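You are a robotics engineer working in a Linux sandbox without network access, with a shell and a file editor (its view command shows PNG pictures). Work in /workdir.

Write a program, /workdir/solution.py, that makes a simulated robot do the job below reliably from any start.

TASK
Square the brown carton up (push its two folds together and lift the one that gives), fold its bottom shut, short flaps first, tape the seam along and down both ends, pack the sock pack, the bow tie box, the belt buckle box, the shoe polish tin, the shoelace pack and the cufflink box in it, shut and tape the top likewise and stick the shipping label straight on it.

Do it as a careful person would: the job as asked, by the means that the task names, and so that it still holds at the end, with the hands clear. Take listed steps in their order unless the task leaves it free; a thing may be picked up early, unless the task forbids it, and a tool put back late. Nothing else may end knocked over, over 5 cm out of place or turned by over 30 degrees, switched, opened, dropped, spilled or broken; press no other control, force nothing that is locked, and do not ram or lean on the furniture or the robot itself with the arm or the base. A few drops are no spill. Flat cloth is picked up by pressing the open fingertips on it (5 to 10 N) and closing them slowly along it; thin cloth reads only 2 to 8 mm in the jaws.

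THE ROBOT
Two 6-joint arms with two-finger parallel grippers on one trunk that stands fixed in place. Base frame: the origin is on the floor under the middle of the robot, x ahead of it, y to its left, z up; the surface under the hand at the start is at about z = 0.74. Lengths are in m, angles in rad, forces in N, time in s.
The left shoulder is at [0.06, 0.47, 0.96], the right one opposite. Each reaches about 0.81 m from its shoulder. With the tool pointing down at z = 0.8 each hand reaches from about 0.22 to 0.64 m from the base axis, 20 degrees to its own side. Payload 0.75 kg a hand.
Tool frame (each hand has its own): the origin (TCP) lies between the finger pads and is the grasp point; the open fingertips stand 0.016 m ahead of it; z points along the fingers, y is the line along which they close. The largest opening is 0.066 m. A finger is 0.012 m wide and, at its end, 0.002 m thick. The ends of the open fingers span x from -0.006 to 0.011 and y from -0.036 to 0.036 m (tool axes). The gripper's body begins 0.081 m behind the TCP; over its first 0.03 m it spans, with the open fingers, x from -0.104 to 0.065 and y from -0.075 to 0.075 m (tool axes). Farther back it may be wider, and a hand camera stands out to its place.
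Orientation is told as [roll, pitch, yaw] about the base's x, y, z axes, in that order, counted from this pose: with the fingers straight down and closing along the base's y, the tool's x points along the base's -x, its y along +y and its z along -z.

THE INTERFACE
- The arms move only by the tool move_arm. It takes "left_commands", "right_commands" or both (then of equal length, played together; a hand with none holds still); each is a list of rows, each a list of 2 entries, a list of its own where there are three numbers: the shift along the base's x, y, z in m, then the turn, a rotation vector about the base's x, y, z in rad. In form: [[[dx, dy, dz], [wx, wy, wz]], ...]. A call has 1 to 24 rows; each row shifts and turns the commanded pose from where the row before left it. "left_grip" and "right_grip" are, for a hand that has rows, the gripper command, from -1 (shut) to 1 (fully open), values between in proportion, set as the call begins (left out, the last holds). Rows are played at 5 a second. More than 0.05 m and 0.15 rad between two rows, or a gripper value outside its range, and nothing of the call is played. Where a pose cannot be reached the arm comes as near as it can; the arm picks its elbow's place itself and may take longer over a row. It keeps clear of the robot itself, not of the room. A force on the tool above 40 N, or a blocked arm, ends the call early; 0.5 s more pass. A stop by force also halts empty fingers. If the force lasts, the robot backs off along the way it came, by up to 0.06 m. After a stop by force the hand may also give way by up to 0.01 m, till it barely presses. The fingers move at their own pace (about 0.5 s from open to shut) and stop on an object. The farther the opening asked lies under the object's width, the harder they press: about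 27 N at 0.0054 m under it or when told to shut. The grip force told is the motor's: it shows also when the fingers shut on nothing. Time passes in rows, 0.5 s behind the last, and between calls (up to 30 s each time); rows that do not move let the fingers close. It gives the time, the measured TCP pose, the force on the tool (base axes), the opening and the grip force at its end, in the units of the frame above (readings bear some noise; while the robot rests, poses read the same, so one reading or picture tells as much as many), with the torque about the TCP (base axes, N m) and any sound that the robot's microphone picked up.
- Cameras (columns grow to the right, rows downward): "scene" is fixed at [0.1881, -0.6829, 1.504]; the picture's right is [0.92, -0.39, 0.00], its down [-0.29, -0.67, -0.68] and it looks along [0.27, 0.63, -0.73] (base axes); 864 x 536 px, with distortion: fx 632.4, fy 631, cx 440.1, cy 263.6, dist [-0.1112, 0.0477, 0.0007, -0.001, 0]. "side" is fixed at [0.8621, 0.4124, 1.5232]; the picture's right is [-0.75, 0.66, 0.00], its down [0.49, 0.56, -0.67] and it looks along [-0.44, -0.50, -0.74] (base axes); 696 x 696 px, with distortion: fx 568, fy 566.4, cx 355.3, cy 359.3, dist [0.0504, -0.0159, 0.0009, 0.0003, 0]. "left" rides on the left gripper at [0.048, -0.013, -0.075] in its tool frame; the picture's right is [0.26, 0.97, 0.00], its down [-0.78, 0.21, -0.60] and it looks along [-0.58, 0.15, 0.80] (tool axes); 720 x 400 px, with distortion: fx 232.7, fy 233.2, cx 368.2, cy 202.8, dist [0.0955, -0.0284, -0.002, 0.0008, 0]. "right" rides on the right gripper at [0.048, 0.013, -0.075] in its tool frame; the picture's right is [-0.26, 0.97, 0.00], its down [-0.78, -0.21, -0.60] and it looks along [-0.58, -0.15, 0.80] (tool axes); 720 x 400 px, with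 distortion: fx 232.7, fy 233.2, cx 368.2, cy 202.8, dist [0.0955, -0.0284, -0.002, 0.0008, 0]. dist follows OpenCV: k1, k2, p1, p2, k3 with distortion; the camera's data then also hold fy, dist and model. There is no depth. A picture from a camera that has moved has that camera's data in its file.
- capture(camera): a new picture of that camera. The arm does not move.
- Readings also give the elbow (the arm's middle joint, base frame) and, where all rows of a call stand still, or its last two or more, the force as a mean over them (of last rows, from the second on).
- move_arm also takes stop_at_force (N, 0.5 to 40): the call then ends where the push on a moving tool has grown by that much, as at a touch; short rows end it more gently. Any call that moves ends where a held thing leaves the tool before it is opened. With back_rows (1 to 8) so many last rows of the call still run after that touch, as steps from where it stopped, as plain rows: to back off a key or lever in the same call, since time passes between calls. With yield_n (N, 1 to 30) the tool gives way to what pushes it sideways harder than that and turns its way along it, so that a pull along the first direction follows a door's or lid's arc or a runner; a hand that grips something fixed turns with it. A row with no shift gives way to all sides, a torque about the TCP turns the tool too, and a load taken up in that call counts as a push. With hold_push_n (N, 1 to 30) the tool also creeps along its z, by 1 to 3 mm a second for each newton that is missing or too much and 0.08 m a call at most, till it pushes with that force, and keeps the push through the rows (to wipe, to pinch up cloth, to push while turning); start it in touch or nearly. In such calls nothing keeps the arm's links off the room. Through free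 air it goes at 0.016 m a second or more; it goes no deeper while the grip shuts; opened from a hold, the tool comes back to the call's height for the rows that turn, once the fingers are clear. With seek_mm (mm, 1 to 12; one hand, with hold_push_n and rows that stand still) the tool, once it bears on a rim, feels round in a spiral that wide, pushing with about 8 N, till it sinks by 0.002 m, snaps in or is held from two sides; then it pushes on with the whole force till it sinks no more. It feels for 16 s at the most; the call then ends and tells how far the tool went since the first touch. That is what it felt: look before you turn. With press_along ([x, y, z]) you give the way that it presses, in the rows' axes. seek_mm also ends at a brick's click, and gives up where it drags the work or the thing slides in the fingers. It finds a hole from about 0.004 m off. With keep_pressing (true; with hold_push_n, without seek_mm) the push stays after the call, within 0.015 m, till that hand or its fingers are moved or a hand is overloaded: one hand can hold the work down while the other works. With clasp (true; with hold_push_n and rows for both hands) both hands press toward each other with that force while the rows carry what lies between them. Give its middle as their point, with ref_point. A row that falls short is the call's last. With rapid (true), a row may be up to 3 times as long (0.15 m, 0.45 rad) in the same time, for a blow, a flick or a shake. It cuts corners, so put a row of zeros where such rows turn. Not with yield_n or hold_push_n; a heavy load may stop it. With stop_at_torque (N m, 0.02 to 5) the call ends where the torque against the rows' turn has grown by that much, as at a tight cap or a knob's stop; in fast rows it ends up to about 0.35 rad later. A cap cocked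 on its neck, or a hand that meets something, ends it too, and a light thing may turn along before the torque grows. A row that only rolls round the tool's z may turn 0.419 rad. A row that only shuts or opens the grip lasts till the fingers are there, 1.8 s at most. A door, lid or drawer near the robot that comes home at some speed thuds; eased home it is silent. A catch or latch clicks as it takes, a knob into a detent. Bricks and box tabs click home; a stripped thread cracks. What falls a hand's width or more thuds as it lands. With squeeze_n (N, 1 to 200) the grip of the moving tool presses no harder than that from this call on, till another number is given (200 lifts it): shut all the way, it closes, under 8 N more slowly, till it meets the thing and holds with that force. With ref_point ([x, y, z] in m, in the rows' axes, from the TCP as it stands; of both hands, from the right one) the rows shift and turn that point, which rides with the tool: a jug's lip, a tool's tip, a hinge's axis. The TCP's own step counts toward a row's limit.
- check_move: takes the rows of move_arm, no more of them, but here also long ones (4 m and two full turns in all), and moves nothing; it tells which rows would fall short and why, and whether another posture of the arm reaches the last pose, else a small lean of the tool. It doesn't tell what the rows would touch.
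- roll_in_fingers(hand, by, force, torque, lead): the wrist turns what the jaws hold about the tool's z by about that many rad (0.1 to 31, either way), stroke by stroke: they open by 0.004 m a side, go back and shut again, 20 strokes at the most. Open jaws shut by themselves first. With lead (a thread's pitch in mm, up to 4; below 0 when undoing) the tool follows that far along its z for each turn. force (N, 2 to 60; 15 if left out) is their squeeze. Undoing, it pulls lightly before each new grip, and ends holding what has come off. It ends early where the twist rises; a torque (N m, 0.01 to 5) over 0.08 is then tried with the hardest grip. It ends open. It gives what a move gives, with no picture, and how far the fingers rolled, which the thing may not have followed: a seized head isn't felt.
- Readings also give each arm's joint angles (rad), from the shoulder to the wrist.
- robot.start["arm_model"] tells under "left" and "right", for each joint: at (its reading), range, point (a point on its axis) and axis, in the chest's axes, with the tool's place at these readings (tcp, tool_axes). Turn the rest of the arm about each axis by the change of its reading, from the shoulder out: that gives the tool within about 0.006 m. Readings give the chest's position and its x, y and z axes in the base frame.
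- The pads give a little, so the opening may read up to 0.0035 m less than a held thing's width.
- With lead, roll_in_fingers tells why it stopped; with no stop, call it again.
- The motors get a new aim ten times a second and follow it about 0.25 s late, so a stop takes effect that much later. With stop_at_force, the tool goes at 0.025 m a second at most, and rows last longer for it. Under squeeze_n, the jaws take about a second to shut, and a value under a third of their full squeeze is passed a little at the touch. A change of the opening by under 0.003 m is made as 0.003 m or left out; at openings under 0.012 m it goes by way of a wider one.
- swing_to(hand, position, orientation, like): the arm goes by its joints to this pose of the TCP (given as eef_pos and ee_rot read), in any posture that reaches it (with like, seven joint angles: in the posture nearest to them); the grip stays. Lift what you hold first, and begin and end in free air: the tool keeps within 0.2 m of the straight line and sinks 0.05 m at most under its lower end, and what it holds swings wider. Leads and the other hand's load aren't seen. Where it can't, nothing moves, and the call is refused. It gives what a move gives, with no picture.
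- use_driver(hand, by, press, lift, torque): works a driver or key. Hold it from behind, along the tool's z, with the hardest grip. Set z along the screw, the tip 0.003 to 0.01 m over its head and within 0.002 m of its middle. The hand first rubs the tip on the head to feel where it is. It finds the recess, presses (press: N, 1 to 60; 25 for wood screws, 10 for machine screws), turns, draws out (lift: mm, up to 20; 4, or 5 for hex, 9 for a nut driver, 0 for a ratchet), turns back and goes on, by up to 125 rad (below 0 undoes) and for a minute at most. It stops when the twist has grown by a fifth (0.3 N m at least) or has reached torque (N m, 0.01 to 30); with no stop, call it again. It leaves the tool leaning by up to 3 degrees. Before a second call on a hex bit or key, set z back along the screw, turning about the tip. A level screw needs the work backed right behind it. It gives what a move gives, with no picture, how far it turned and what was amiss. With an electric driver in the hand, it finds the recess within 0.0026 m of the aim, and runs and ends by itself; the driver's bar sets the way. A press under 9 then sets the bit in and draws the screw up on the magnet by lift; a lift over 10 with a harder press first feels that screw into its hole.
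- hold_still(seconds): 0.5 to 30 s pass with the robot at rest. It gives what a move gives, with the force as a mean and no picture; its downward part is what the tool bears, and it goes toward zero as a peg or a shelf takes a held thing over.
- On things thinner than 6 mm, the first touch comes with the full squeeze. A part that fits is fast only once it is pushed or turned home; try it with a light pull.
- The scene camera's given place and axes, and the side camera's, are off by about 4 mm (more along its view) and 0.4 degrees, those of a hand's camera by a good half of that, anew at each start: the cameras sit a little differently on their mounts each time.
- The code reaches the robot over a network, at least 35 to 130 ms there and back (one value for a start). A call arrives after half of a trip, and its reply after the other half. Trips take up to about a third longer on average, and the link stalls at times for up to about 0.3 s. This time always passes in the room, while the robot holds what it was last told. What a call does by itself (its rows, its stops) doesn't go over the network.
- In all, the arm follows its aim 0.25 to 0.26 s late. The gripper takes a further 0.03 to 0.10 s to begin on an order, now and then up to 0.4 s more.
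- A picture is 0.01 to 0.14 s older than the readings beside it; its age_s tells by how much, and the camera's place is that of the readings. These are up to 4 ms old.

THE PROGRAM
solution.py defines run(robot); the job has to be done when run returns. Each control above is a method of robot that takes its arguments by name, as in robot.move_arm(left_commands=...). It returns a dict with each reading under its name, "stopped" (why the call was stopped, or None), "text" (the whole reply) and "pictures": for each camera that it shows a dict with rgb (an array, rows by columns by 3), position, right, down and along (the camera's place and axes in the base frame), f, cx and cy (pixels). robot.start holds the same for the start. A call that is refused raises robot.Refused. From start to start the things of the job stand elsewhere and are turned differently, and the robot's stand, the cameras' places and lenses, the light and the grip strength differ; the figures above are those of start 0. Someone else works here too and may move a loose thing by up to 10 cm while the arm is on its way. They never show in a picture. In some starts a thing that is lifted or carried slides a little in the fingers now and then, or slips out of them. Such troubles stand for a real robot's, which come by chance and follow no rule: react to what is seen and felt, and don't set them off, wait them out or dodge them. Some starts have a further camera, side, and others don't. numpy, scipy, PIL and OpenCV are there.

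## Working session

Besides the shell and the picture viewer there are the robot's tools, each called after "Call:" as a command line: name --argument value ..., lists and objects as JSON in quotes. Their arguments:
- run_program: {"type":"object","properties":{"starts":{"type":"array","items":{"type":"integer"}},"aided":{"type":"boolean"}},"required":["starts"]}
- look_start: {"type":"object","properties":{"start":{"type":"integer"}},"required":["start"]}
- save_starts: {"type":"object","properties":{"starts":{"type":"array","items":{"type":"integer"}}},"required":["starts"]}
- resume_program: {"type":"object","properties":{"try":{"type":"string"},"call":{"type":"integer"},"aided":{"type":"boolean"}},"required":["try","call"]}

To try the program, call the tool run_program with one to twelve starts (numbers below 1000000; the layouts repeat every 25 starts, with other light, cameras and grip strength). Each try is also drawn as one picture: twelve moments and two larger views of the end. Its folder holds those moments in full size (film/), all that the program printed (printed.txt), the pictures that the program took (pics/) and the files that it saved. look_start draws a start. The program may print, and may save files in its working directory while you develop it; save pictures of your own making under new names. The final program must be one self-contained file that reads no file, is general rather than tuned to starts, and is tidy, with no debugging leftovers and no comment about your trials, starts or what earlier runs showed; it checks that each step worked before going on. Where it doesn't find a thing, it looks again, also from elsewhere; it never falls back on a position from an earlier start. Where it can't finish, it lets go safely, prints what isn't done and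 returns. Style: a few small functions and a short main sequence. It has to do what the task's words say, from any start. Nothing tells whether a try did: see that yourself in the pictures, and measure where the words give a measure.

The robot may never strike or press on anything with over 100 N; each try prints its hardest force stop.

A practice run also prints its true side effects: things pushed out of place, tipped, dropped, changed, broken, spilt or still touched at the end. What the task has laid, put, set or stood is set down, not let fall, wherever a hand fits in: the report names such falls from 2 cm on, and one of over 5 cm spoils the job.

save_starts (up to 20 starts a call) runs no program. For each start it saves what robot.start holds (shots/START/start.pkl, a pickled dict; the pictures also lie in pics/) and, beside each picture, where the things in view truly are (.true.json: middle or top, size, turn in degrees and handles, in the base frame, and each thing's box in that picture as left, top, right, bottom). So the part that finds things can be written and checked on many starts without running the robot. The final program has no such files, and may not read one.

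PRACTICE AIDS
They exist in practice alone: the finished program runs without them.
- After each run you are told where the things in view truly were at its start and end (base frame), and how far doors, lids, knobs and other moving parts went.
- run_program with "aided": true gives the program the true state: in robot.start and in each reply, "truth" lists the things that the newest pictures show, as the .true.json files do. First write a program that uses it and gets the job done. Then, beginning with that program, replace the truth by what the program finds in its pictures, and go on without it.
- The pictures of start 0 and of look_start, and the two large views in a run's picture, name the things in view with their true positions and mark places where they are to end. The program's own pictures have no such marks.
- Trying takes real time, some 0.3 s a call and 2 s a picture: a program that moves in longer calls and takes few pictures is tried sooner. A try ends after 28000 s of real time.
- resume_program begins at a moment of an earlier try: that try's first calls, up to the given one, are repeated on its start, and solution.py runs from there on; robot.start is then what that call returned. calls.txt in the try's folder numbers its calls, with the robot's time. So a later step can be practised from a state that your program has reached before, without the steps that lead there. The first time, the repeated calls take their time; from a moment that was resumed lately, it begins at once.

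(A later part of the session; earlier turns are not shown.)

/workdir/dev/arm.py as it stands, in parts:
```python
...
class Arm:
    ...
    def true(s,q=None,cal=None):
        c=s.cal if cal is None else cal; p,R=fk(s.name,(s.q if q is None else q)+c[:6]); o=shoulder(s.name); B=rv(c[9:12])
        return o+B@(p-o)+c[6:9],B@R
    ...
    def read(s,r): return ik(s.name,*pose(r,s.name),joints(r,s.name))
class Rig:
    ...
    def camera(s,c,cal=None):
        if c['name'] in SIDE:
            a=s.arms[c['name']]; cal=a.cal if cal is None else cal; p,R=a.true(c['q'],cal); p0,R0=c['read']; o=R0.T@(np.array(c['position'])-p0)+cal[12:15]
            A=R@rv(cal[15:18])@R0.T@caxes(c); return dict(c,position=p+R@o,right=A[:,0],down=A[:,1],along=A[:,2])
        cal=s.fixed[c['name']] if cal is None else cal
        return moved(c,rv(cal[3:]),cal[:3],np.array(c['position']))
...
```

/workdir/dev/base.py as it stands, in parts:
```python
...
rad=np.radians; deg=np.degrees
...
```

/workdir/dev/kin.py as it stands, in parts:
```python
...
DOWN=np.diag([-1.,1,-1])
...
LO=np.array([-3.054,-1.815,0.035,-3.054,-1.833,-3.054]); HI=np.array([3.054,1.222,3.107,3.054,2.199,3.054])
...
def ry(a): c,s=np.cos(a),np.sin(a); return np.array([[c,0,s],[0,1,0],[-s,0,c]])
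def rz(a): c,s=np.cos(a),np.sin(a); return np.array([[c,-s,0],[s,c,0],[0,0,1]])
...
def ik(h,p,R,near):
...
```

```bash
cd /workdir; for f in cl gun fl e5 e10 e13 e14 e16 e17; do echo "#### $f"; cat dev/$f.py; done
```

```text
#### cl
def hull(p,K,x=0.138): return (p,K,np.array([x,0.124,0.089]))
def clasp_pose(p,K,side,tau,at=(0,0.02),gap=0):
    """side +1: the wall at +y of the carton's frame K"""
    z=np.array([np.sin(tau),-side*np.cos(tau),0]); x=np.array([np.cos(tau),side*np.sin(tau),0]); M=K@np.column_stack([x,np.cross(z,x),z])
    return tip(p+K@[at[0],side*(0.1235+gap+0.006*abs(np.sin(tau))),at[1]],M)
def glide(frames,step=0.02,turn=0.08):
    out=[frames[0]]
    for a,b in zip(frames,frames[1:]):
        d=b[0]-a[0]; t=logr(b[1]@a[1].T); n=int(max(np.linalg.norm(d)/step,np.linalg.norm(t)/turn))+1
        out+=[(a[0]+d*k/n,rv(t*k/n)@a[1]) for k in range(1,n+1)]
    return out
TIPS=np.array([[x,y,0.016] for x in (-0.004,0.007) for y in (-0.002,0.002)])
def poke(P,n,M):
    """Pose in which the shut fingertips, turned as M, touch the point P of a face with the outward normal n."""
    c=M@[0.0015,0,0.016]; return P-c-n*((TIPS@M.T-c)@n).min(),M
def prod(p,K,side,u,roll,gap=0,down=rad(28),fwd=rad(15)):
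    n=side*K[:,1]; f=np.cross(K[:,1],[0,0,1.]); z=unit(-n+np.tan(fwd)*f-np.tan(down)*np.array([0,0,1.]))
    return poke(p+K@[u,0,0]+n*(0.1235+gap),n,tool(z,np.cross([0,0,1.],z))@rz(-side*roll/np.dot(z,-n)))
#### gun
def gunR(n,t,a):
    X=-(np.cos(a)*n+np.sin(a)*t); Z=np.cross(n,t); return np.column_stack([X,np.cross(Z,X),Z])
def gstate(rig,tag,cams=('scene','side')):
    snap(rig,tag,cams); g=NOW.get('blue tape gun'); p,Rm=rig.at(rig.R)
    if g:
        h=Rm.T@(np.array(g['handles'][0])-p); c=Rm.T@(np.array(g['centre'])-p); log('  @@',tag,'handle in tool',np.round(h,3),'centre',np.round(c,3),'w',rig.r['right_width'],rig.r['right_grip_force'],'F',rig.r['right_force'],[k for k in NOW if 'tape' in k and 'gun' not in k])
GRIP=np.array([-0.19,0.034,-0.003]); GT=ry(-rad(36))@DOWN
def held(p,G): return (np.array(p)+G@GRIP,G@GT)
def gun_pose(rig):
    p,Rm=rig.at(rig.R); G=Rm@GT.T; return p-G@GRIP,G
GUN=np.array([[0,0,0,.03],[-.103,.059,0,.06],[-.045,.025,0,.035],[-.24,.034,0,.016],[-.285,.034,0,.016]])
def carry(a): a.held=np.column_stack([(GUN[:,:3]-GRIP)@GT,GUN[:,3]])
def fetch(rig,obs):
    R=rig.R; g0=np.array([0.587,-0.481,0.769]); G0=rz(rad(5)); P=held(g0,G0)
    travel(rig,R,R.solve(up(P,0.06),np.array([0,0,1.5,0,-1,0])),obs,right_grip=0.6); rig.go(right=P,step=0.01); rig.settle(R)
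    rig.play(right=[R.q]*5,right_grip=-1); R.push=np.array([0,0,3.]); rig.go(right=up(P,0.2),step=0.015); carry(R)
def ingun(a): a.lever=-GRIP@GT; a.load=((np.array([-0.11,0.045,0])-GRIP)@GT,3.0); a.push=a.pushed=np.zeros(3)
#### fl
Z=np.array([0,0,1.]); X,Y=np.eye(3)[:2]
def flap(H,m,f,r,M,gap=0):
    f=rad(f); u=np.cos(f)*Z+np.sin(f)*m; n=np.sin(f)*Z-np.cos(f)*m
    return poke(H+r*u+(0.0035+gap)*n,n,M)
def fold(rig,P,m,fs,F):
    """P(s,f) pose of hand s; m(s) inward direction"""
    f=rad(fs[-1])
    for a,s in ((rig.L,1),(rig.R,-1)): a.push=-F*(np.sin(f)*Z-np.cos(f)*m(s))
    return rig.go(left=[P(1,f) for f in fs],right=[P(-1,f) for f in fs],step=0.01)
#### e5
def tip(P,R,y=0): return (np.array(P,float)-R@[0.002,y,0.016],R)
def run(robot):
    rig,d=restore(robot,'006','cal'); L,R=rig.L,rig.R; f=d['flat']; C=rz(f[2]); o=np.array([f[0],f[1],TABLE]); W=lambda x,y,z:o+C@[x,y,z]; n0=np.array([0,0,1.5,0,1,0]); rad=np.radians
    Lp=lambda t,y=0.123,z=0.0:tip(W(0,y,z),C@rx(-rad(t))@DOWN)
    Rp=lambda t,y,z:tip(W(0,-0.29+y,z),C@rx(rad(t))@DOWN,-0.033)
    up=lambda P,z:(P[0]+[0,0,z],P[1])
    arc=lambda th,t=8:Rp(t,0.17*(1-np.cos(rad(th))),0.17*np.sin(rad(th))+0.001-0.004*min(th/60,1))
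    rig.play(left=L.sweep(L.solve(up(Lp(25,0.13),0.08),n0)),right=R.sweep(R.solve(up(Rp(5,-0.012,0),0.08),n0)),left_grip=-1,right_grip=1)
    rig.go(left=Lp(27,0.132,0.006),right=Rp(8,-0.012,0.009)); rig.settle(L,R,tol=0.001)
    rig.go(left=Lp(27,0.123,-0.001),right=Rp(8,0,0.007),step=0.005); L.way[:]=0
    for F,th in [(10,2),(22,2),(22,5),(22,10),(16,20),(10,35),(6,50),(4,65)]:
        y,z=0.17*(1-np.cos(rad(th))),0.17*np.sin(rad(th)); u=C@unit([0,0.41-y,-z]); R.push=F*u; L.push=-F*u*[1,1,0]*0.9+[0,0,-1]
        ok=rig.go(left=[Lp(27,0.123,-0.001)]*3,right=arc(th),step=0.01)
    snap(rig,F,['side']); R.push=np.array([0,3,-3.]); L.push=np.array([0,-3,0]); rig.go(left=Lp(27,0.123,-0.001),right=arc(74),step=0.01); snap(rig,74,['side'])
    R.push=np.array([0,2,-5.]); L.push=np.zeros(3); rig.go(left=Lp(27,0.123,0.001),right=arc(78),step=0.01); rig.go(left=Lp(30,0.17,0.1)); snap(rig,'left off',['side'])
    rig.go(right=[arc(84),arc(90)],step=0.01); snap(rig,90,['side']); checkpoint(rig,'90')
    c=NOW['brown carton']['centre']; H=np.array([c[0]-0.049,c[1]+0.1235,0.83])
    def F(f,r=0.05,off=0):
        f=rad(f); hd=np.interp(f,[0,2.2],[-0.5,0.2]); return tip(H+[-r*np.cos(f)-off*np.sin(f),-r*np.sin(f)+off*np.cos(f),0],rz(hd)@ry(-1.45)@DOWN)
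    rig.play(left=L.sweep(L.solve(up(F(0,off=0.05),0.07),np.array([0.8,0.3,2.4,0,-0.7,0]))))
    rig.go(left=F(0,off=0.02))
    for top in (45,90,110,130):
        rig.go(left=[F(f) for f in np.arange(0,top+1,5.0)[::-3][::-1]],step=0.02); snap(rig,f'fold {top}',['side'])
        rig.go(left=[F(f,off=0.005) for f in np.arange(0,top+1,5.0)[::-3]],step=0.02); snap(rig,'free',['side'])
    rig.call('hold_still',seconds=20); snap(rig,'later',['side','left'])
    checkpoint(rig,'flap')
#### e10
def run(robot):
    rig,d=restore(robot,'014','90'); L,R=rig.L,rig.R; L.grip=-1; f=[0.4299,-0.0363,-0.0056]; C=rz(f[2]); o=np.array([f[0],f[1],TABLE]); W=lambda x,y,z:o+C@[x,y,z]
    Rp=lambda t,y,z:tip(W(0,-0.29+y,z),C@rx(rad(t))@DOWN,-0.033)
    arc=lambda th,t=8:Rp(t,0.17*(1-np.cos(rad(th))),0.17*np.sin(rad(th))+0.001-0.004*min(th/60,1))
    box=[block([.29,-.16,.74],[.57,.09,.92])]
    rig.go(left=up(L.true(),0.1)); travel(rig,L,PARK['left'],box+clutter()); state('park')
    R.push=np.array([0,2,-5.]); rig.go(right=[arc(a,t) for a,t in((100,8),(110,10),(120,13),(130,16),(135,18))],step=0.01); snap(rig,135,['side','scene'])
    rig.call('hold_still',seconds=20); snap(rig,'held',['side'])
    rig.go(right=[arc(a,t) for a,t in((130,16),(120,13),(110,10),(100,8),(90,8))],step=0.01); snap(rig,90,['side'])
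    R.push=np.zeros(3); rig.go(right=arc(90)); rig.go(right=(arc(90)[0]+[0,-0.04,0.05],arc(90)[1]),step=0.01); snap(rig,'free',['side'])
    rig.call('hold_still',seconds=20); snap(rig,'later'); checkpoint(rig,'tube')
#### e13
def run(robot):
    rig,d=restore(robot,'027','tube'); L,R=rig.L,rig.R; p=np.array([0.428,-0.047,0.8285]); K=rz(rad(2)); obs=clutter()+[hull(p,K)]
    goal=np.array([0.40,-0.09,0.878]); way=[]
    for f in np.linspace(0,1,19):
        a=f*np.pi/2; c=p+(goal-p)*f; c[2]=TABLE+0.0885*np.cos(a)+0.138*np.sin(a)+0.012*min(f*10,(1-f)*10,1); way.append((c,rz(rad(2)*(1-f))@ry(a),rad(20)*np.sin(a)**2*min(1,(1-f)*9)))
    def H(w,back=0,yaw=rad(25),flip=-1):
        c,K,e=w; F=K@ry(e); M=F@tool([np.cos(yaw),np.sin(yaw),0],np.array([0,0,flip*1.]))
        return c+K@[-0.053,0,0.0868]+F@[-0.05,-0.01,0]-M[:,2]*back,M
    travel(rig,R,[H(way[0],0.1)]+[H(w) for w in way],obs,right_grip=-0.2)
    rig.go(right=H(way[0]),step=0.015); rig.settle(R); rig.play(right=[R.q]*4,right_grip=-1); snap(rig,'pinch')
    for part in (way[1:5],way[5:11],way[11:17],way[17:]):
        rig.go(right=[H(w) for w in part],step=0.015); snap(rig,'way')
    rig.play(right=[R.q]*4,right_grip=0); rig.go(right=H(way[-1],0.1)); snap(rig,'free'); checkpoint(rig,'stand')
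#### e14
def run(robot):
    rig,d=restore(robot,'033','stand'); L,R=rig.L,rig.R; c=np.array([0.396,-0.079,0.878]); obs=clutter()+[(c,np.eye(3),np.array([.089,.124,.138]))]
    def P(s,f,gap=0): return flap(c+[0.042,s*0.12,0.049],-s*Y,f,np.interp(f,[0,90,130],[0.068,0.055,0.045]),tool(-Z+0.48*X-s*Y*np.interp(f,[0,60,110,140,160],[0.6,0.45,0.25,0.03,-0.1]),Y),gap)
    both=lambda fs,F:fold(rig,P,lambda s:-s*Y,list(fs),F)
    for a,s in ((L,1),(R,-1)): travel(rig,a,[P(s,0,0.025)]+[P(s,f) for f in range(0,161,10)],obs,**{a.name+'_grip':-1})
    rig.settle(L,R); both([0,10,20],2); both(range(30,91,15),3); both([105,120,135],4); both([145,156],4); snap(rig,'deep'); log('## apart',apart(body(L,L.q),body(R,R.q)))
    rig.call('hold_still',seconds=6); both(range(150,74,-15),0)
    rig.go(left=up(P(1,60),0.1),right=up(P(-1,60),0.1)); snap(rig,'off'); checkpoint(rig,'short')
    c=np.array(NOW['brown carton']['centre']); c=np.array([c[0]+0.0868,c[1]-0.002,0.878])
    def P(s,f,gap=0): return flap(c+[-s*0.085,s*0.002,0.053],s*X,f,np.interp(f,[0,90],[0.068,0.048]),tool(-Z+0.15*s*X-s*Y*0.7,Y),gap)
    both=lambda fs,F:fold(rig,P,lambda s:s*X,list(fs),F)
    for a,s in ((L,1),(R,-1)): travel(rig,a,[P(s,0,0.025)]+[P(s,f) for f in range(0,91,10)],obs)
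    rig.settle(L,R)
    for fs,F in (([0,10,20],3),([30,45],4),([60,75],5),([85,90],7)): both(fs,F); snap(rig,fs[-1])
    rig.call('hold_still',seconds=6); checkpoint(rig,'long')
    both([90,75,60,45],0); snap(rig,'off'); checkpoint(rig,'open')
#### e16
def run(robot):
    rig,d=restore(robot,'039','open'); L,R=rig.L,rig.R; K=rz(rad(-3)); o=np.array([0.393,-0.081,0.9345]); obs=clutter()+[(o-[0,0,.07],K,np.array([.089,.124,.125]))]; t=K[:,1]
    rig.go(left=up(L.true(),0.06),right=up(R.true(),0.06)); travel(rig,R,PARK['right'],obs)
    M=K@tool([0,-1,-1],X); hold=lambda h:tip(o+t*0.085+Z*h,M)
    travel(rig,L,[hold(0.08),hold(0)],obs,left_grip=1); L.push=np.array([0,0,-13.]); rig.go(left=hold(0),step=0.01); snap(rig,'hold')
    fetch(rig,obs); Q=lambda s,h,a=0:held(o+t*s+Z*h,gunR(Z,t,rad(a)))
    travel(rig,R,[Q(-0.17,-0.05),Q(-.135,0.012),Q(-0.05,0.012)],obs); rig.settle(R); gstate(rig,'ready',['side','scene','left']); checkpoint(rig,'ready')
    rig.go(right=Q(-0.135,-0.05),step=0.008); R.push=3*Z+4*t; rig.play(right=[R.q]*4); gstate(rig,'wall',['side','scene'])
    rig.go(right=Q(-0.135,-0.005),step=0.008); gstate(rig,'up',['side','scene'])
    R.push=-2*Z+2*t; rig.go(right=[Q(-0.131,0.007),Q(-0.12,0.011)],step=0.005); R.push=-3*Z; rig.go(right=Q(-0.04,0.011),step=0.008); gstate(rig,'top',['side','scene','left']); checkpoint(rig,'top')
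#### e17
def run(robot):
    rig,d=restore(robot,'044','top'); L,R=rig.L,rig.R; K=rz(rad(-3)); o=np.array([0.397,-0.081,0.9345]); t=K[:,1]
    Q=lambda s,h,a=0:held(o+t*s+Z*h-0.014*X,gunR(Z,t,rad(a)))
    R.push=-4*Z; rig.go(right=Q(-0.02,0.011),step=0.008)
    for a in (-10,-20,-26,-32,-38,-44): rig.go(right=Q(-0.02,0.011,a),step=0.008); log('!! lean',a)
    gstate(rig,'cut',['side','scene']); R.push=0*Z
    for h in (0.03,0.05,0.07,0.09,0.11): rig.go(right=Q(-0.02,h,-30),step=0.008); log('!! h',h)
    rig.go(right=Q(-0.35,0.11,0)); gstate(rig,'away',['side','scene','right'])
```

View /workdir/start0/pics/000_scene.png

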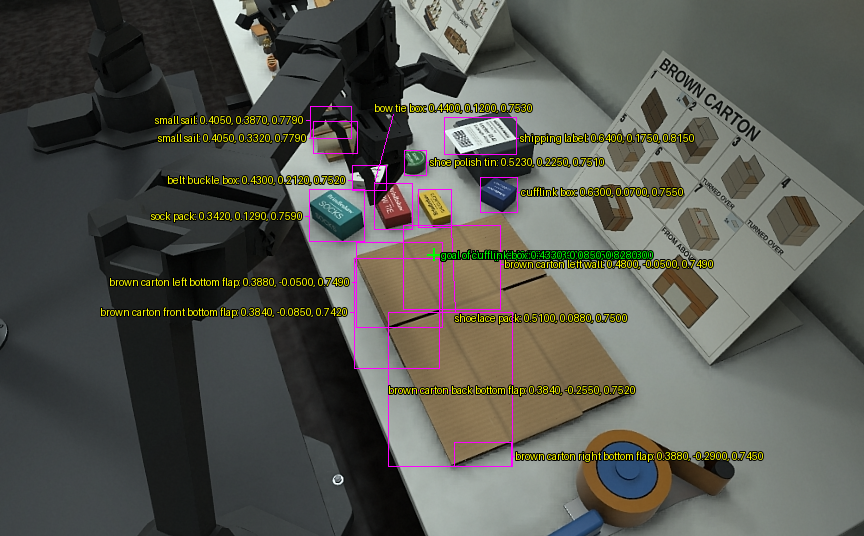

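View /workdir/v/m.png

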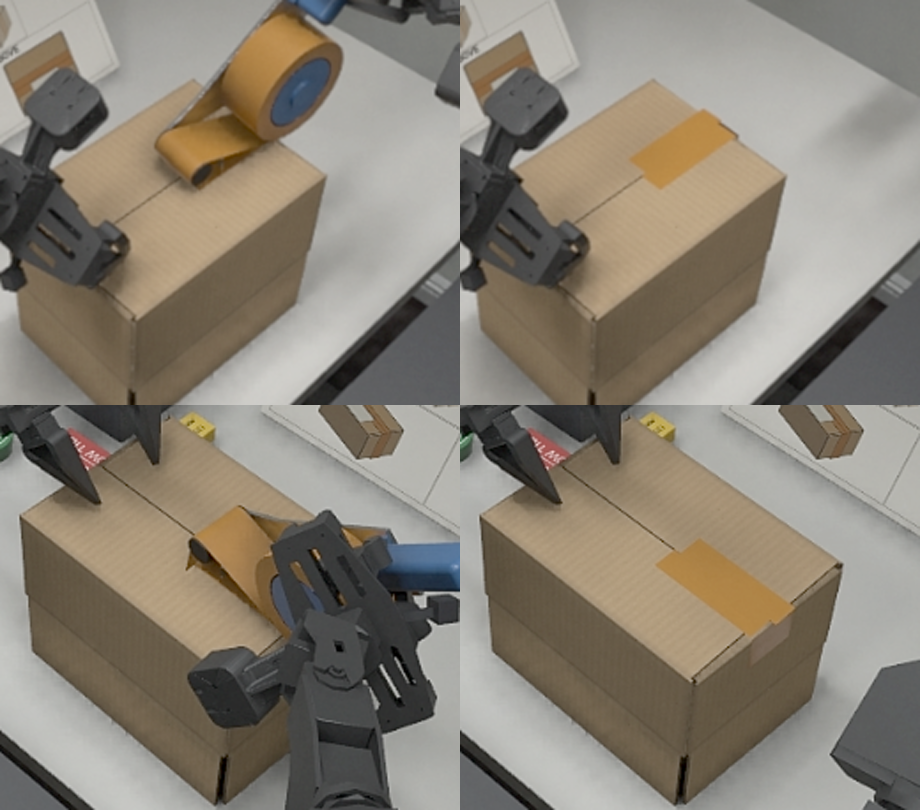

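```bash
cd /workdir; ls runs | tail -5; cat runs/046*/printed.txt | tail; ls runs/046*/; cat shots/24/pics/*scene*.true.json | python3 -c "
import json,sys
d=json.load(sys.stdin)
for t in d['things']: print(t)
print([k for k in d])"
```

```text
042_start24
043_start24
044_start24
045_start24
046_start24
calls.txt
film
film.png
log.txt
pics
printed.txt
solution.py
{'name': 'brown carton', 'centre': [0.43, -0.035, 0.742], 'size': [0.24, 0.106, 0.004], 'yaw': -90.0, 'tilt': 0, 'foot_top_z': [0.74, 0.743], 'box': [371, 282, 478, 339]}
{'name': 'sock pack', 'centre': [0.289, 0.184, 0.759], 'size': [0.085, 0.05, 0.038], 'yaw': 62.0, 'tilt': 0, 'foot_top_z': [0.74, 0.778], 'box': [371, 379, 431, 430]}
{'name': 'brown carton inside', 'top': [0.383, -0.035, 0.828], 'size': [0.228, 0.158], 'yaw': -90.0}
{'name': 'bow tie box', 'centre': [0.507, 0.162, 0.753], 'size': [0.085, 0.048, 0.026], 'yaw': 92.0, 'tilt': 0, 'foot_top_z': [0.74, 0.766], 'box': [302, 294, 356, 344]}
{'name': 'belt buckle box', 'centre': [0.39, 0.277, 0.752], 'size': [0.056, 0.05, 0.024], 'yaw': -87.0, 'tilt': 0, 'foot_top_z': [0.74, 0.764], 'box': [294, 379, 342, 427]}
{'name': 'shoe polish tin', 'centre': [0.467, 0.264, 0.751], 'size': [0.053, 0.053, 0.022], 'yaw': 97.0, 'tilt': 0, 'foot_top_z': [0.74, 0.762], 'box': [280, 351, 313, 384]}
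{'name': 'shoelace pack', 'centre': [0.601, 0.116, 0.75], 'size': [0.075, 0.034, 0.02], 'yaw': -1.0, 'tilt': 0, 'foot_top_z': [0.74, 0.76]}
{'name': 'cufflink box', 'centre': [0.305, 0.275, 0.755], 'size': [0.05, 0.044, 0.03], 'yaw': -95.0, 'tilt': 0, 'foot_top_z': [0.74, 0.77], 'box': [329, 414, 373, 460]}
{'name': 'shipping label', 'centre': [0.59, 0.225, 0.815], 'size': [0.076, 0.114, 0.0], 'yaw': -90.0, 'tilt': 0, 'foot_top_z': [0.814, 0.816], 'box': [282, 299, 300, 313]}
{'name': 'small sail', 'centre': [0.355, 0.381, 0.779], 'size': [0.041, 0.096, 0.043], 'yaw': -90.0, 'tilt': 0, 'foot_top_z': [0.758, 0.801]}
{'name': 'small sail', 'centre': [0.355, 0.436, 0.779], 'size': [0.041, 0.096, 0.043], 'yaw': -90.0, 'tilt': 0, 'foot_top_z': [0.758, 0.801]}
{'name': 'topmast', 'centre': [0.49, 0.355, 0.783], 'size': [0.028, 0.028, 0.087], 'yaw': -70.0, 'tilt': 0, 'foot_top_z': [0.74, 0.827]}
{'name': 'brown carton front bottom flap', 'centre': [0.334, -0.035, 0.742], 'handles': [[0.299, 0.004, 0.742]], 'moves': 'turns', 'axis': [0.0, 1.0, 0.0], 'pivot': [0.377, -0.035, 0.742], 'now': 0.0, 'shut_open': [90.0, 0.0], 'box': [411, 283, 533, 369]}
{'name': 'brown carton back bottom flap', 'centre': [0.334, -0.205, 0.752], 'handles': [[0.299, -0.244, 0.752]], 'moves': 'turns', 'axis': [0.0, -1.0, 0.0], 'pivot': [0.377, -0.205, 0.752], 'now': 0.0, 'shut_open': [90.0, 0.0], 'box': [477, 216, 587, 308]}
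{'name': 'brown carton left bottom flap', 'centre': [0.338, 0.0, 0.749], 'handles': [[0.303, -0.027, 0.75]], 'moves': 'turns', 'axis': [0.0, -1.0, 0.03], 'pivot': [0.381, 0.0, 0.749], 'now': 0.0, 'shut_open': [90.0, 0.0], 'box': [409, 281, 507, 367]}
{'name': 'brown carton back wall', 'centre': [0.43, -0.205, 0.752], 'moves': 'turns', 'axis': [-1.0, 0.0, 0.0], 'pivot': [0.43, -0.325, 0.75], 'now': 178.0, 'shut_open': [90.0, 0.0], 'box': [436, 190, 554, 282]}
['time_s', 'things']
```

```bash
cd /workdir; cat dev/a7.py dev/a8.py dev/t.py; python3 dev/a8.py; ls -lt v | head -5
```

```text
exec(open('/workdir/dev/t.py').read()); exec(open('/workdir/dev/arm.py').read()); rad=np.radians
def gunR(n,t,a):
    X=-(np.cos(a)*n+np.sin(a)*t); Z=np.cross(n,t); return np.column_stack([X,np.cross(Z,X),Z])
Z=np.array([0,0,1.])
def path(c,psi,top,A0=0,A1=70):
    t=rz(psi)@[0,1,0]; o=np.array([c[0],c[1],top]); pts=[(-.135,-.06,A0),(-.135,0,A0),(-.12,.011,A0)]+[(s,.011,A0+(A1-A0)*(s+.12)/.24) for s in np.linspace(-.1,.12,8)]+[(.135,0,A1),(.135,-.06,A1)]
    return [(o+t*s+Z*h,gunR(Z,t,rad(a))) for s,h,a in pts]
def score(P,GT,GR,h='right'):
    best=(-9,None)
    for near in ([0,0,1.5,0,1,0],[0,0,1.5,0,-1,0],[0,0,1.5,2,1,-2],[0,0,1.5,-2,1,2],[0,0,1.5,2,-1,-2],[0,0,1.5,-2,-1,2]):
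        q=np.array(near,float); Q=[]
        for p,G in P:
            q=ik(h,p+G@GR,G@GT,q)
            if q is None: return best
            Q.append(q)
        Q=np.array(Q); m=min((Q-LO).min(),(HI-Q).min(),np.abs(Q[:,4]).min()-0.1,Q[:,2].min()-0.6,(1.2-np.abs(np.diff(Q,axis=0)).max()))
        if m>best[0]: best=(m,Q)
    return best
if __name__=='__main__':
  for name,GT,GR in [('cam36',ry(-rad(36))@DOWN,[-.19,.034,0]),('d405_36',ry(-rad(36))@DOWN@rz(np.pi),[-.19,.034,0]),('cam0',DOWN,[-.19,.034,0]),('d405_0',DOWN@rz(np.pi),[-.19,.034,0])]:
    for top in (.853,.935):
        print(name,top)
        for c in [(.42,-.15),(.42,-.05),(.42,.05),(.5,-.1)]:
            print('  ',c,' '.join('%5.2f'%score(path(c,rad(psi),top),GT,np.array(GR))[0] for psi in range(-40,131,15)))
  print(list(range(-40,131,15)))
exec(open('/workdir/dev/t.py').read())
T=[];S=330
for k in range(25):
    st=pickle.load(open(f'shots/{k}/start.pkl','rb')); im=None
    for n in('scene','side'):
        c=st['pictures'][n]; o=ortho(c,0.15,0.85,-0.85,0.45,0.745,1/S*1.5)
        im=o if im is None else np.where((im.sum(2,keepdims=True)>o.sum(2,keepdims=True)),im,o)
    im=np.ascontiguousarray(im[:,:,::-1]); px=lambda x,y:(int((0.45-y)*S/1.5),int((0.85-x)*S/1.5))
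    for h in(-.47,.47): cv2.circle(im,px(.06,h),int(.587*S/1.5),(0,255,0),1)
    cv2.putText(im,str(k),(2,14),0,.5,(0,255,255),1); T.append(cv2.copyMakeBorder(im,1,1,1,1,0))
cv2.imwrite('v/m.png',np.vstack([np.hstack(T[i:i+5]) for i in range(0,25,5)]))
exec(open('/workdir/dev/kin.py').read()); exec(open('/workdir/dev/cam.py').read())
np.set_printoptions(precision=4,suppress=True,linewidth=200)
import glob,json,pickle
exec(open('/workdir/dev/vis.py').read())
total 3956
-rw-r--r-- 1 agent agent 1898310 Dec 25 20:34 m.png
-rw-r--r-- 1 agent agent  760498 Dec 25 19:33 m2.png
-rw-r--r-- 1 agent agent   29526 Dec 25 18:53 cal.pkl
-rw-r--r-- 1 agent agent 1352684 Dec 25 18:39 card.png
```

View /workdir/v/m.png

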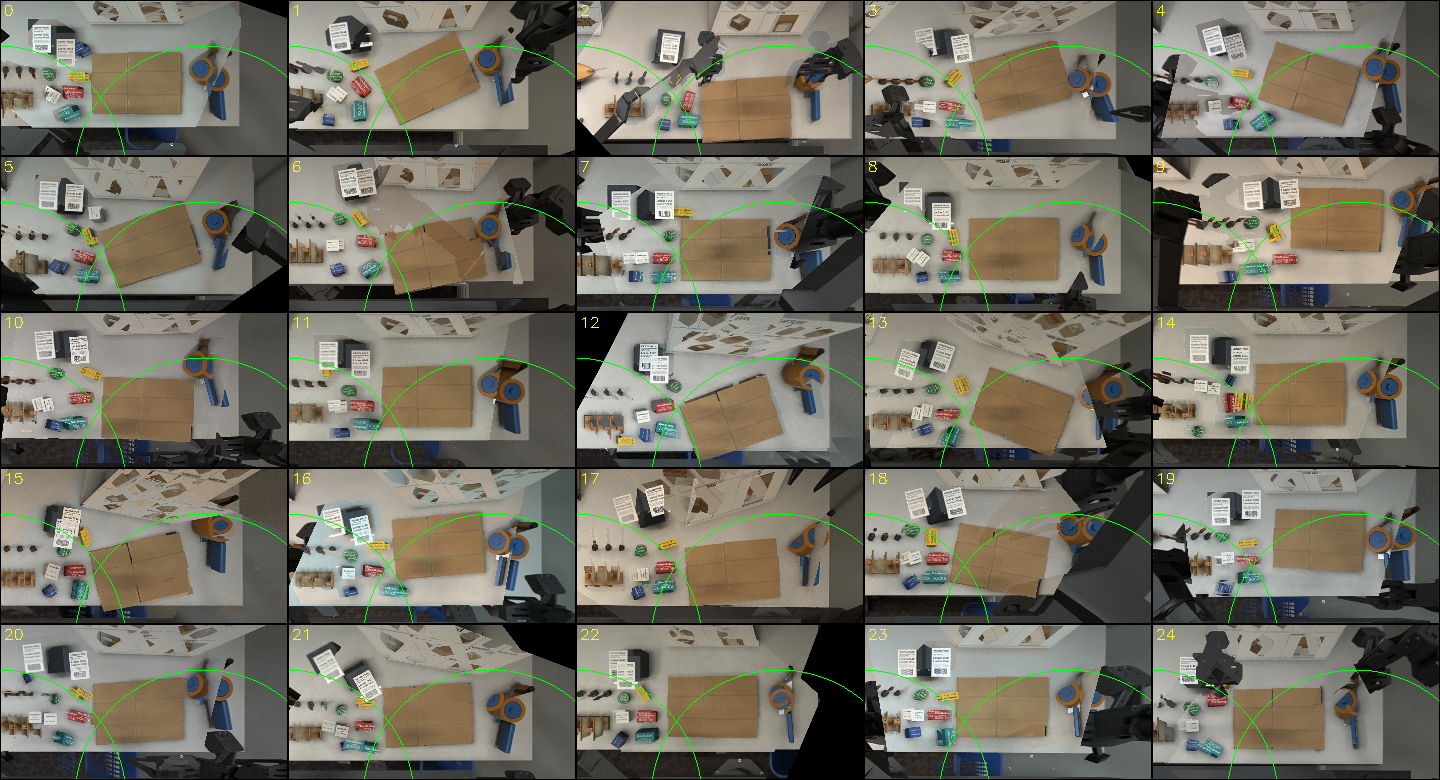

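```bash
cd /workdir; python3 - <<'E'
import json,glob,numpy as np
for k in range(25):
    T={}
    for f in glob.glob(f'shots/{k}/pics/*.true.json'):
        for t in json.load(open(f))['things']: T[t['name']]=t
    c=T.get('brown carton'); g=T.get('blue tape gun'); l=T.get('shipping label')
    s=f'{k:2d} '
    if c:
        a=np.radians(c['yaw']+90); B=np.array(c['centre'][:2])+.123*np.array([-np.sin(a),np.cos(a)])
        s+='c(%.2f,%.2f,%3d) B(%.2f,%.2f) dL%.2f'%(*c['centre'][:2],c['yaw']+90,*B,np.hypot(B[0]-.06,B[1]-.47))
    if g: s+=' g(%.2f,%.2f,%d)'%(*g['centre'][:2],g['yaw'])
    if l: s+=' l(%.2f,%.2f,%d)'%(*l['centre'][:2],l['yaw']+90)
    s+=' |'+' '.join('%d,%d'%tuple(100*np.array(T[n]['centre'][:2])) for n in ('sock pack','bow tie box','belt buckle box','shoe polish tin','shoelace pack','cufflink box') if n in T)
    print(s)
E
```

```text
 0 c(0.48,-0.09,  0) B(0.48,0.04) dL0.60 l(0.64,0.17,0) |34,12 44,12 43,21 52,22 51,8 63,7
 1 c(0.47,-0.10, 25) B(0.42,0.01) dL0.58 l(0.65,0.14,8) |35,13 46,12 42,22 51,23 56,13 31,27
 2 c(0.35,-0.23,  3) B(0.35,-0.11) dL0.65 l(0.59,0.05,-7) |30,-4 39,-5 61,-18 40,5 49,0 28,5
 3 c(0.47,-0.17, 15) B(0.44,-0.05) dL0.64 l(0.63,0.10,10) |29,2 37,6 37,17 49,17 50,5 29,18
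 4 c(0.50,-0.17,-18) B(0.54,-0.05) dL0.71 l(0.64,0.12,15) |29,-4 38,6 37,18 48,19 51,5 28,10
 5 c(0.42,-0.14, 18) B(0.38,-0.03) dL0.59 l(0.62,0.14,-3) |30,5 39,7 58,1 52,12 48,4 34,17
 6 c(0.39,-0.12, 11) B(0.36,-0.00) dL0.56 l(0.68,0.15,10) |33,8 46,9 44,24 56,21 56,12 33,22
 7 c(0.43,-0.14,  0) B(0.43,-0.01) dL0.61 l(0.59,0.12,0) |30,7 39,7 39,17 49,3 59,-2 31,20
 8 c(0.43,-0.14,  0) B(0.43,-0.01) dL0.61 l(0.59,0.12,0) |30,7 40,6 39,20 47,17 49,5 30,19
 9 c(0.57,-0.30, -2) B(0.58,-0.17) dL0.83 l(0.64,-0.09,5) |34,-2 38,-15 44,3 54,1 50,-9 31,10
10 c(0.42,-0.13, -3) B(0.42,-0.01) dL0.60 l(0.67,0.15,5) |35,12 46,8 43,25 57,19 57,3 34,21
11 c(0.48,-0.09,  0) B(0.48,0.04) dL0.60 l(0.64,0.17,0) |35,9 44,12 44,22 50,17 61,27 31,21
12 c(0.34,-0.17, 20) B(0.30,-0.05) dL0.58 l(0.61,0.14,-1) |32,5 43,7 38,16 51,1 27,23 29,14
13 c(0.43,-0.17,-20) B(0.47,-0.06) dL0.67 l(0.62,0.17,-18) |28,6 38,8 39,19 49,15 51,2 31,19
14 c(0.48,-0.14,  0) B(0.48,-0.01) dL0.64 l(0.64,0.12,0) |35,7 44,9 51,19 31,24 44,3 54,9
15 c(0.37,-0.10, 13) B(0.34,0.02) dL0.53 l(0.59,0.20,-9) |30,10 39,12 39,22 47,17 54,7 29,23
16 c(0.49,-0.14,  5) B(0.48,-0.02) dL0.64 l(0.58,0.16,13) |29,-3 39,7 38,19 46,17 50,4 29,17
17 c(0.38,-0.17,  5) B(0.37,-0.04) dL0.60 l(0.62,0.12,16) |30,6 39,5 36,16 47,16 50,4 28,17
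18 c(0.45,-0.07,-11) B(0.48,0.05) dL0.59 l(0.64,0.11,14) |35,14 43,12 44,23 56,23 53,15 33,24
19 c(0.54,-0.22, -3) B(0.54,-0.09) dL0.74 l(0.64,0.07,0) |35,2 44,2 44,12 54,13 51,2 31,12
20 c(0.46,-0.09,  4) B(0.45,0.03) dL0.58 l(0.66,0.18,6) |33,16 44,10 43,25 51,20 54,9 61,32
21 c(0.43,-0.09,  3) B(0.42,0.03) dL0.57 l(0.59,0.13,29) |29,9 39,11 37,22 46,22 49,11 29,20
22 c(0.48,-0.09,  0) B(0.48,0.04) dL0.60 l(0.64,0.17,0) |35,12 44,12 44,22 52,22 54,14 33,24
23 c(0.48,-0.09,  0) B(0.48,0.04) dL0.60 l(0.64,0.17,0) |34,9 44,12 44,22 53,20 52,8 36,24
24 c(0.43,-0.04,  0) B(0.43,0.09) dL0.53 l(0.59,0.23,0) |28,18 50,16 39,27 46,26 60,11 30,27
```

```bash
cd /workdir
cat > dev/a9.py <<'E'
exec(open('/workdir/dev/t.py').read()); exec(open('/workdir/dev/arm.py').read()); rad=np.radians
def gunR(n,t,a):
    X=-(np.cos(a)*n+np.sin(a)*t); Z=np.cross(n,t); return np.column_stack([X,np.cross(Z,X),Z])
Z=np.array([0,0,1.])
def path(c,psi,top,A0=-8,A1=66):
    t=rz(psi)@[0,1,0]; o=np.array([c[0],c[1],top]); pts=[(-.145,-.06,A0),(-.14,0,A0),(-.12,.011,A0)]+[(s,.011,A0+(A1-A0)*(s+.12)/.24) for s in np.linspace(-.1,.12,16)]+[(.14,0,A1),(.14,-.06,A1),(.16,-.06,A1)]
    return [(o+t*s+Z*h,gunR(Z,t,rad(a))) for s,h,a in pts]
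def score(P,GT,GR,h='right'):
    best=(-9,None,'')
    for near in ([0,0,1.5,0,1,0],[0,0,1.5,0,-1,0],[0,0,1.5,2,1,-2],[0,0,1.5,-2,1,2],[0,0,1.5,2,-1,-2],[0,0,1.5,-2,-1,2]):
        q=np.array(near,float); Q=[]
        for p,G in P:
            q=ik(h,p+G@GR,G@GT,q)
            if q is None: return best
            Q.append(q)
        Q=np.array(Q); ms=[(Q-LO).min(),(HI-Q).min(),np.abs(Q[:,4]).min()-0.1,Q[:,2].min()-0.6,(1-np.abs(np.diff(Q,axis=0)).max())]; m=min(ms)
        if m>best[0]: best=(m,Q,'lhsej'[np.argmin(ms)])
    return best
if __name__=='__main__':
  print(' '*16,'      '.join(map(str,range(20,101,10))))
  for name,GT,GR in [('cam36',ry(-rad(36))@DOWN,[-.185,.034,0]),('cam25',ry(-rad(25))@DOWN,[-.185,.034,0]),('d405_36',ry(-rad(36))@DOWN@rz(np.pi),[-.185,.034,0])]:
    for top in (.853,.935):
        print(name,top)
        for c in [(.40,-.09),(.40,-.04),(.42,-.13)]:
            print('  ',c,' '.join('%6.2f%s'%score(path(c,rad(psi),top),GT,np.array(GR))[::2] for psi in range(20,101,10)))
  print(np.round(score(path((.4,-.08),rad(50),.935),ry(-rad(36))@DOWN,np.array([-.185,.034,0]))[1][::2],2))
E
python3 dev/a9.py
```

```text
                 20      30      40      50      60      70      80      90      100
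cam36 0.853
   (0.4, -0.09)  -9.00  -9.00  -1.72j  -1.72j  -1.66j  -1.33j  -0.56j  -9.00  -9.00
   (0.4, -0.04)  -9.00  -9.00  -9.00  -1.80j  -1.74j  -1.58j  -1.05j  -9.00  -9.00
   (0.42, -0.13)  -9.00  -9.00  -1.70j  -1.67j  -1.49j  -1.01j  -0.06s  -9.00  -9.00
cam36 0.935
   (0.4, -0.09)  -9.00  -9.00  -9.00  -5.05j  -5.02j  -4.96j  -9.00  -9.00  -9.00
   (0.4, -0.04)  -9.00  -9.00  -9.00  -5.06j  -5.07j  -5.03j  -9.00  -9.00  -9.00
   (0.42, -0.13)  -9.00  -9.00  -5.03j  -5.03j  -4.98j  -1.77j  -9.00  -9.00  -9.00
cam25 0.853
   (0.4, -0.09)  -9.00  -9.00  -0.04s  -0.05s  -0.68j  -1.41j  -1.69j  -9.00  -9.00
   (0.4, -0.04)  -9.00  -9.00  -9.00  -0.05s  -0.05s  -0.90j  -1.54j  -9.00  -9.00
   (0.42, -0.13)  -9.00  -0.06s  -0.03s  -0.18j  -1.20j  -1.59j  -1.75j  -9.00  -9.00
cam25 0.935
   (0.4, -0.09)  -9.00  -9.00  -1.70j  -1.69j  -1.66j  -1.13j  -0.03s  -9.00  -9.00
   (0.4, -0.04)  -9.00  -9.00  -9.00  -1.79j  -1.71j  -1.45j  -9.00  -9.00  -9.00
   (0.42, -0.13)  -9.00  -1.66j  -1.68j  -1.61j  -1.38j  -0.58j  -0.12e  -9.00  -9.00
d405_36 0.853
   (0.4, -0.09)  -9.00  -9.00  -0.19e   0.20s   0.15s   0.08s  -0.59j  -9.00  -9.00
   (0.4, -0.04)  -9.00  -9.00  -9.00   0.09h   0.21s   0.12s  -0.24e  -9.00  -9.00
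   (0.42, -0.13)  -9.00  -9.00   0.21s   0.17s   0.11s  -0.15j  -0.06s  -9.00  -9.00
d405_36 0.935
   (0.4, -0.09)  -9.00  -9.00  -9.00   0.44h   0.41s   0.20e  -9.00  -9.00  -9.00
   (0.4, -0.04)  -9.00  -9.00  -9.00   0.08e   0.44e   0.00e  -9.00  -9.00  -9.00
   (0.42, -0.13)  -9.00  -9.00   0.33e   0.44s   0.37s   0.11e  -9.00  -9.00  -9.00
[[ 0.3   0.25  1.55 -2.27 -0.73 -0.99]
 [ 0.35  0.18  1.41 -2.45 -0.84 -0.73]
 [ 0.56  0.05  1.55 -2.77 -0.66 -0.52]
 [ 0.77 -0.01  1.61  3.08 -0.58 -0.18]
 [ 0.98 -0.    1.64  2.61 -0.62  0.22]
 [ 1.18  0.05  1.62  2.26 -0.75  0.48]
 [ 1.35  0.15  1.57  2.06 -0.92  0.6 ]
 [ 1.49  0.29  1.47  1.93 -1.08  0.63]
 [ 1.6   0.45  1.35  1.84 -1.22  0.61]
 [ 1.68  0.62  1.18  1.77 -1.35  0.53]
 [ 1.71  0.76  1.18  1.75 -1.35  0.67]]
```

```bash
cd /workdir; python3 - <<'E'
import pickle,glob
n,d,data,T=pickle.load(open(glob.glob('runs/033*/ck_stand.pkl')[0],'rb'))
for k,t in T.items():
    if 'carton' in k: print({a:b for a,b in t.items() if a not in('box','moves','shut_open','handles')})
print(list(T))
E
python3 - <<'E'
import json,glob,numpy as np
for k in range(25):
    T={}
    for f in glob.glob(f'/workdir/shots/{k}/pics/*.true.json'):
        for t in json.load(open(f))['things']: T[t['name']]=t
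    s=f'{k:2d} '
    for n in ('sock pack','bow tie box','belt buckle box','shoe polish tin','shoelace pack','cufflink box'):
        t=T.get(n)
        if not t: s+=' ---'; continue
        d=np.array(t['centre'][:2])-[.06,.47]; a=(t['yaw']-np.degrees(np.arctan2(d[1],d[0]))+90)%180-90
        s+='  %.2f/%3d'%(np.hypot(*d),a)
    print(s)
E
```

```text
{'name': 'brown carton', 'centre': [0.309, -0.08, 0.879], 'size': [0.24, 0.106, 0.004], 'yaw': -90.0, 'tilt': 90, 'foot_top_z': [0.826, 0.932]}
{'name': 'brown carton inside', 'top': [0.396, -0.079, 0.926], 'size': [0.228, 0.158], 'yaw': -90.0}
{'name': 'brown carton front bottom flap', 'centre': [0.309, -0.08, 0.975], 'axis': [-0.01, 1.0, 0.0], 'pivot': [0.309, -0.08, 0.932], 'now': 0.1}
{'name': 'brown carton back bottom flap', 'centre': [0.483, -0.082, 0.975], 'axis': [0.01, -1.0, 0.0], 'pivot': [0.483, -0.082, 0.932], 'now': 0.0}
{'name': 'brown carton left bottom flap', 'centre': [0.395, 0.041, 0.971], 'axis': [1.0, -0.02, 0.0], 'pivot': [0.395, 0.041, 0.928], 'now': -0.0}
{'name': 'brown carton back wall', 'centre': [0.483, -0.082, 0.879], 'axis': [0.0, 0.0, 1.0], 'pivot': [0.482, -0.202, 0.879], 'now': 91.3}
{'name': 'brown carton right wall', 'centre': [0.397, -0.203, 0.879], 'axis': [0.0, 0.0, 1.0], 'pivot': [0.312, -0.2, 0.879], 'now': 88.7}
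{'name': 'brown carton back top flap', 'centre': [0.514, -0.064, 0.879], 'axis': [-0.02, 1.0, 0.0], 'pivot': [0.493, -0.064, 0.917], 'now': 0.0}
{'name': 'brown carton right top flap', 'centre': [0.524, -0.166, 0.828], 'axis': [0.0, 0.06, 1.0], 'pivot': [0.481, -0.167, 0.828], 'now': 0.0}
{'name': 'brown carton left wall', 'centre': [0.395, 0.041, 0.879], 'axis': [0.0, 0.0, 1.0], 'pivot': [0.48, 0.038, 0.879], 'now': 88.7}
{'name': 'brown carton front top flap', 'centre': [0.526, -0.035, 0.742], 'axis': [0.0, -1.0, 0.0], 'pivot': [0.483, -0.035, 0.742], 'now': 0.0}
{'name': 'brown carton left top flap', 'centre': [0.523, 0.09, 0.829], 'axis': [0.0, -0.01, -1.0], 'pivot': [0.48, 0.09, 0.829], 'now': 0.0}
{'name': 'brown carton right bottom flap', 'centre': [0.397, -0.203, 0.971], 'axis': [-1.0, 0.02, 0.0], 'pivot': [0.397, -0.203, 0.928], 'now': 0.0}
['brown carton', 'sock pack', 'brown carton inside', 'bow tie box', 'belt buckle box', 'shoe polish tin', 'shoelace pack', 'cufflink box', 'shipping label', 'small sail', 'brown carton front bottom flap', 'brown carton back bottom flap', 'brown carton left bottom flap', 'brown carton back wall', 'blue tape gun', 'sail stand', 'topmast', 'model cannon', 'brown carton right wall', 'brown carton back top flap', 'brown carton right top flap', 'brown carton left wall', 'brown carton front top flap', 'brown carton left top flap', 'label feeder', 'brown carton right bottom flap']
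 0   0.44/-16  0.52/-49  0.45/  5  0.52/-62  0.59/-50  0.70/-25
 1   0.45/ 52  0.53/ 79  0.44/ 85  0.51/-64  0.61/-36  0.32/-58
 2   0.57/-28  0.62/ 39  0.86/-71  0.54/-59  0.64/ 12  0.47/-35
 3   0.50/-31  0.51/-46  0.43/-51  0.52/-64  0.61/  2  0.37/-40
 4   0.57/ 12  0.52/-49  0.43/-41  0.50/-64  0.62/-55  0.43/ 65
 5   0.48/-36  0.52/-55  0.70/ 47  0.58/-76  0.60/ 65  0.41/ 11
 6   0.48/ -2  0.55/-51  0.45/-58  0.56/-44  0.61/ 68  0.37/-33
 7   0.47/-28  0.52/-41  0.44/-45  0.61/-22  0.73/-50  0.37/ 47
 8   0.47/-28  0.53/-43  0.43/  0  0.51/-54  0.60/ 55  0.37/-31
 9   0.57/-23  0.70/-28  0.58/-38  0.67/-50  0.72/ 75  0.45/ 67
10   0.45/-34  0.56/-40  0.44/ 45  0.58/-67  0.67/-71  0.38/-64
11   0.48/-43  0.52/-49  0.45/-54  0.53/-53  0.58/ 19  0.36/-43
12   0.50/-43  0.54/-33  0.45/-37  0.64/ -5  0.32/-41  0.40/ 46
13   0.46/ 38  0.51/-41  0.44/ 27  0.54/ 65  0.64/ 65  0.38/-21
14   0.50/-33  0.53/ 49  0.53/-62  0.34/-47  0.58/ 41  0.61/ 11
15   0.44/ 47  0.48/-41  0.41/-68  0.52/ 18  0.63/ 56  0.34/ -9
16   0.56/-32  0.52/-47  0.43/-52  0.50/-46  0.61/-43  0.38/-24
17   0.48/-25  0.53/-36  0.43/ 51  0.51/-38  0.62/-29  0.37/ 78
18   0.44/-43  0.51/-45  0.45/-41  0.56/-56  0.57/ 33  0.35/-15
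19   0.54/-30  0.59/-42  0.51/-44  0.59/  1  0.64/-41  0.42/ 37
20   0.41/-59  0.53/-59  0.43/-58  0.53/-89  0.61/-85  0.57/ 36
21   0.44/-41  0.49/-41  0.40/-63  0.47/-89  0.56/-48  0.36/-27
22   0.46/-37  0.52/-49  0.45/-54  0.52/-62  0.58/ 68  0.36/  5
23   0.47/ 59  0.52/-49  0.45/-54  0.54/ 78  0.61/-43  0.38/-45
24   0.37/-66  0.54/-53  0.38/-56  0.46/-56  0.65/ 32  0.31/-56
```

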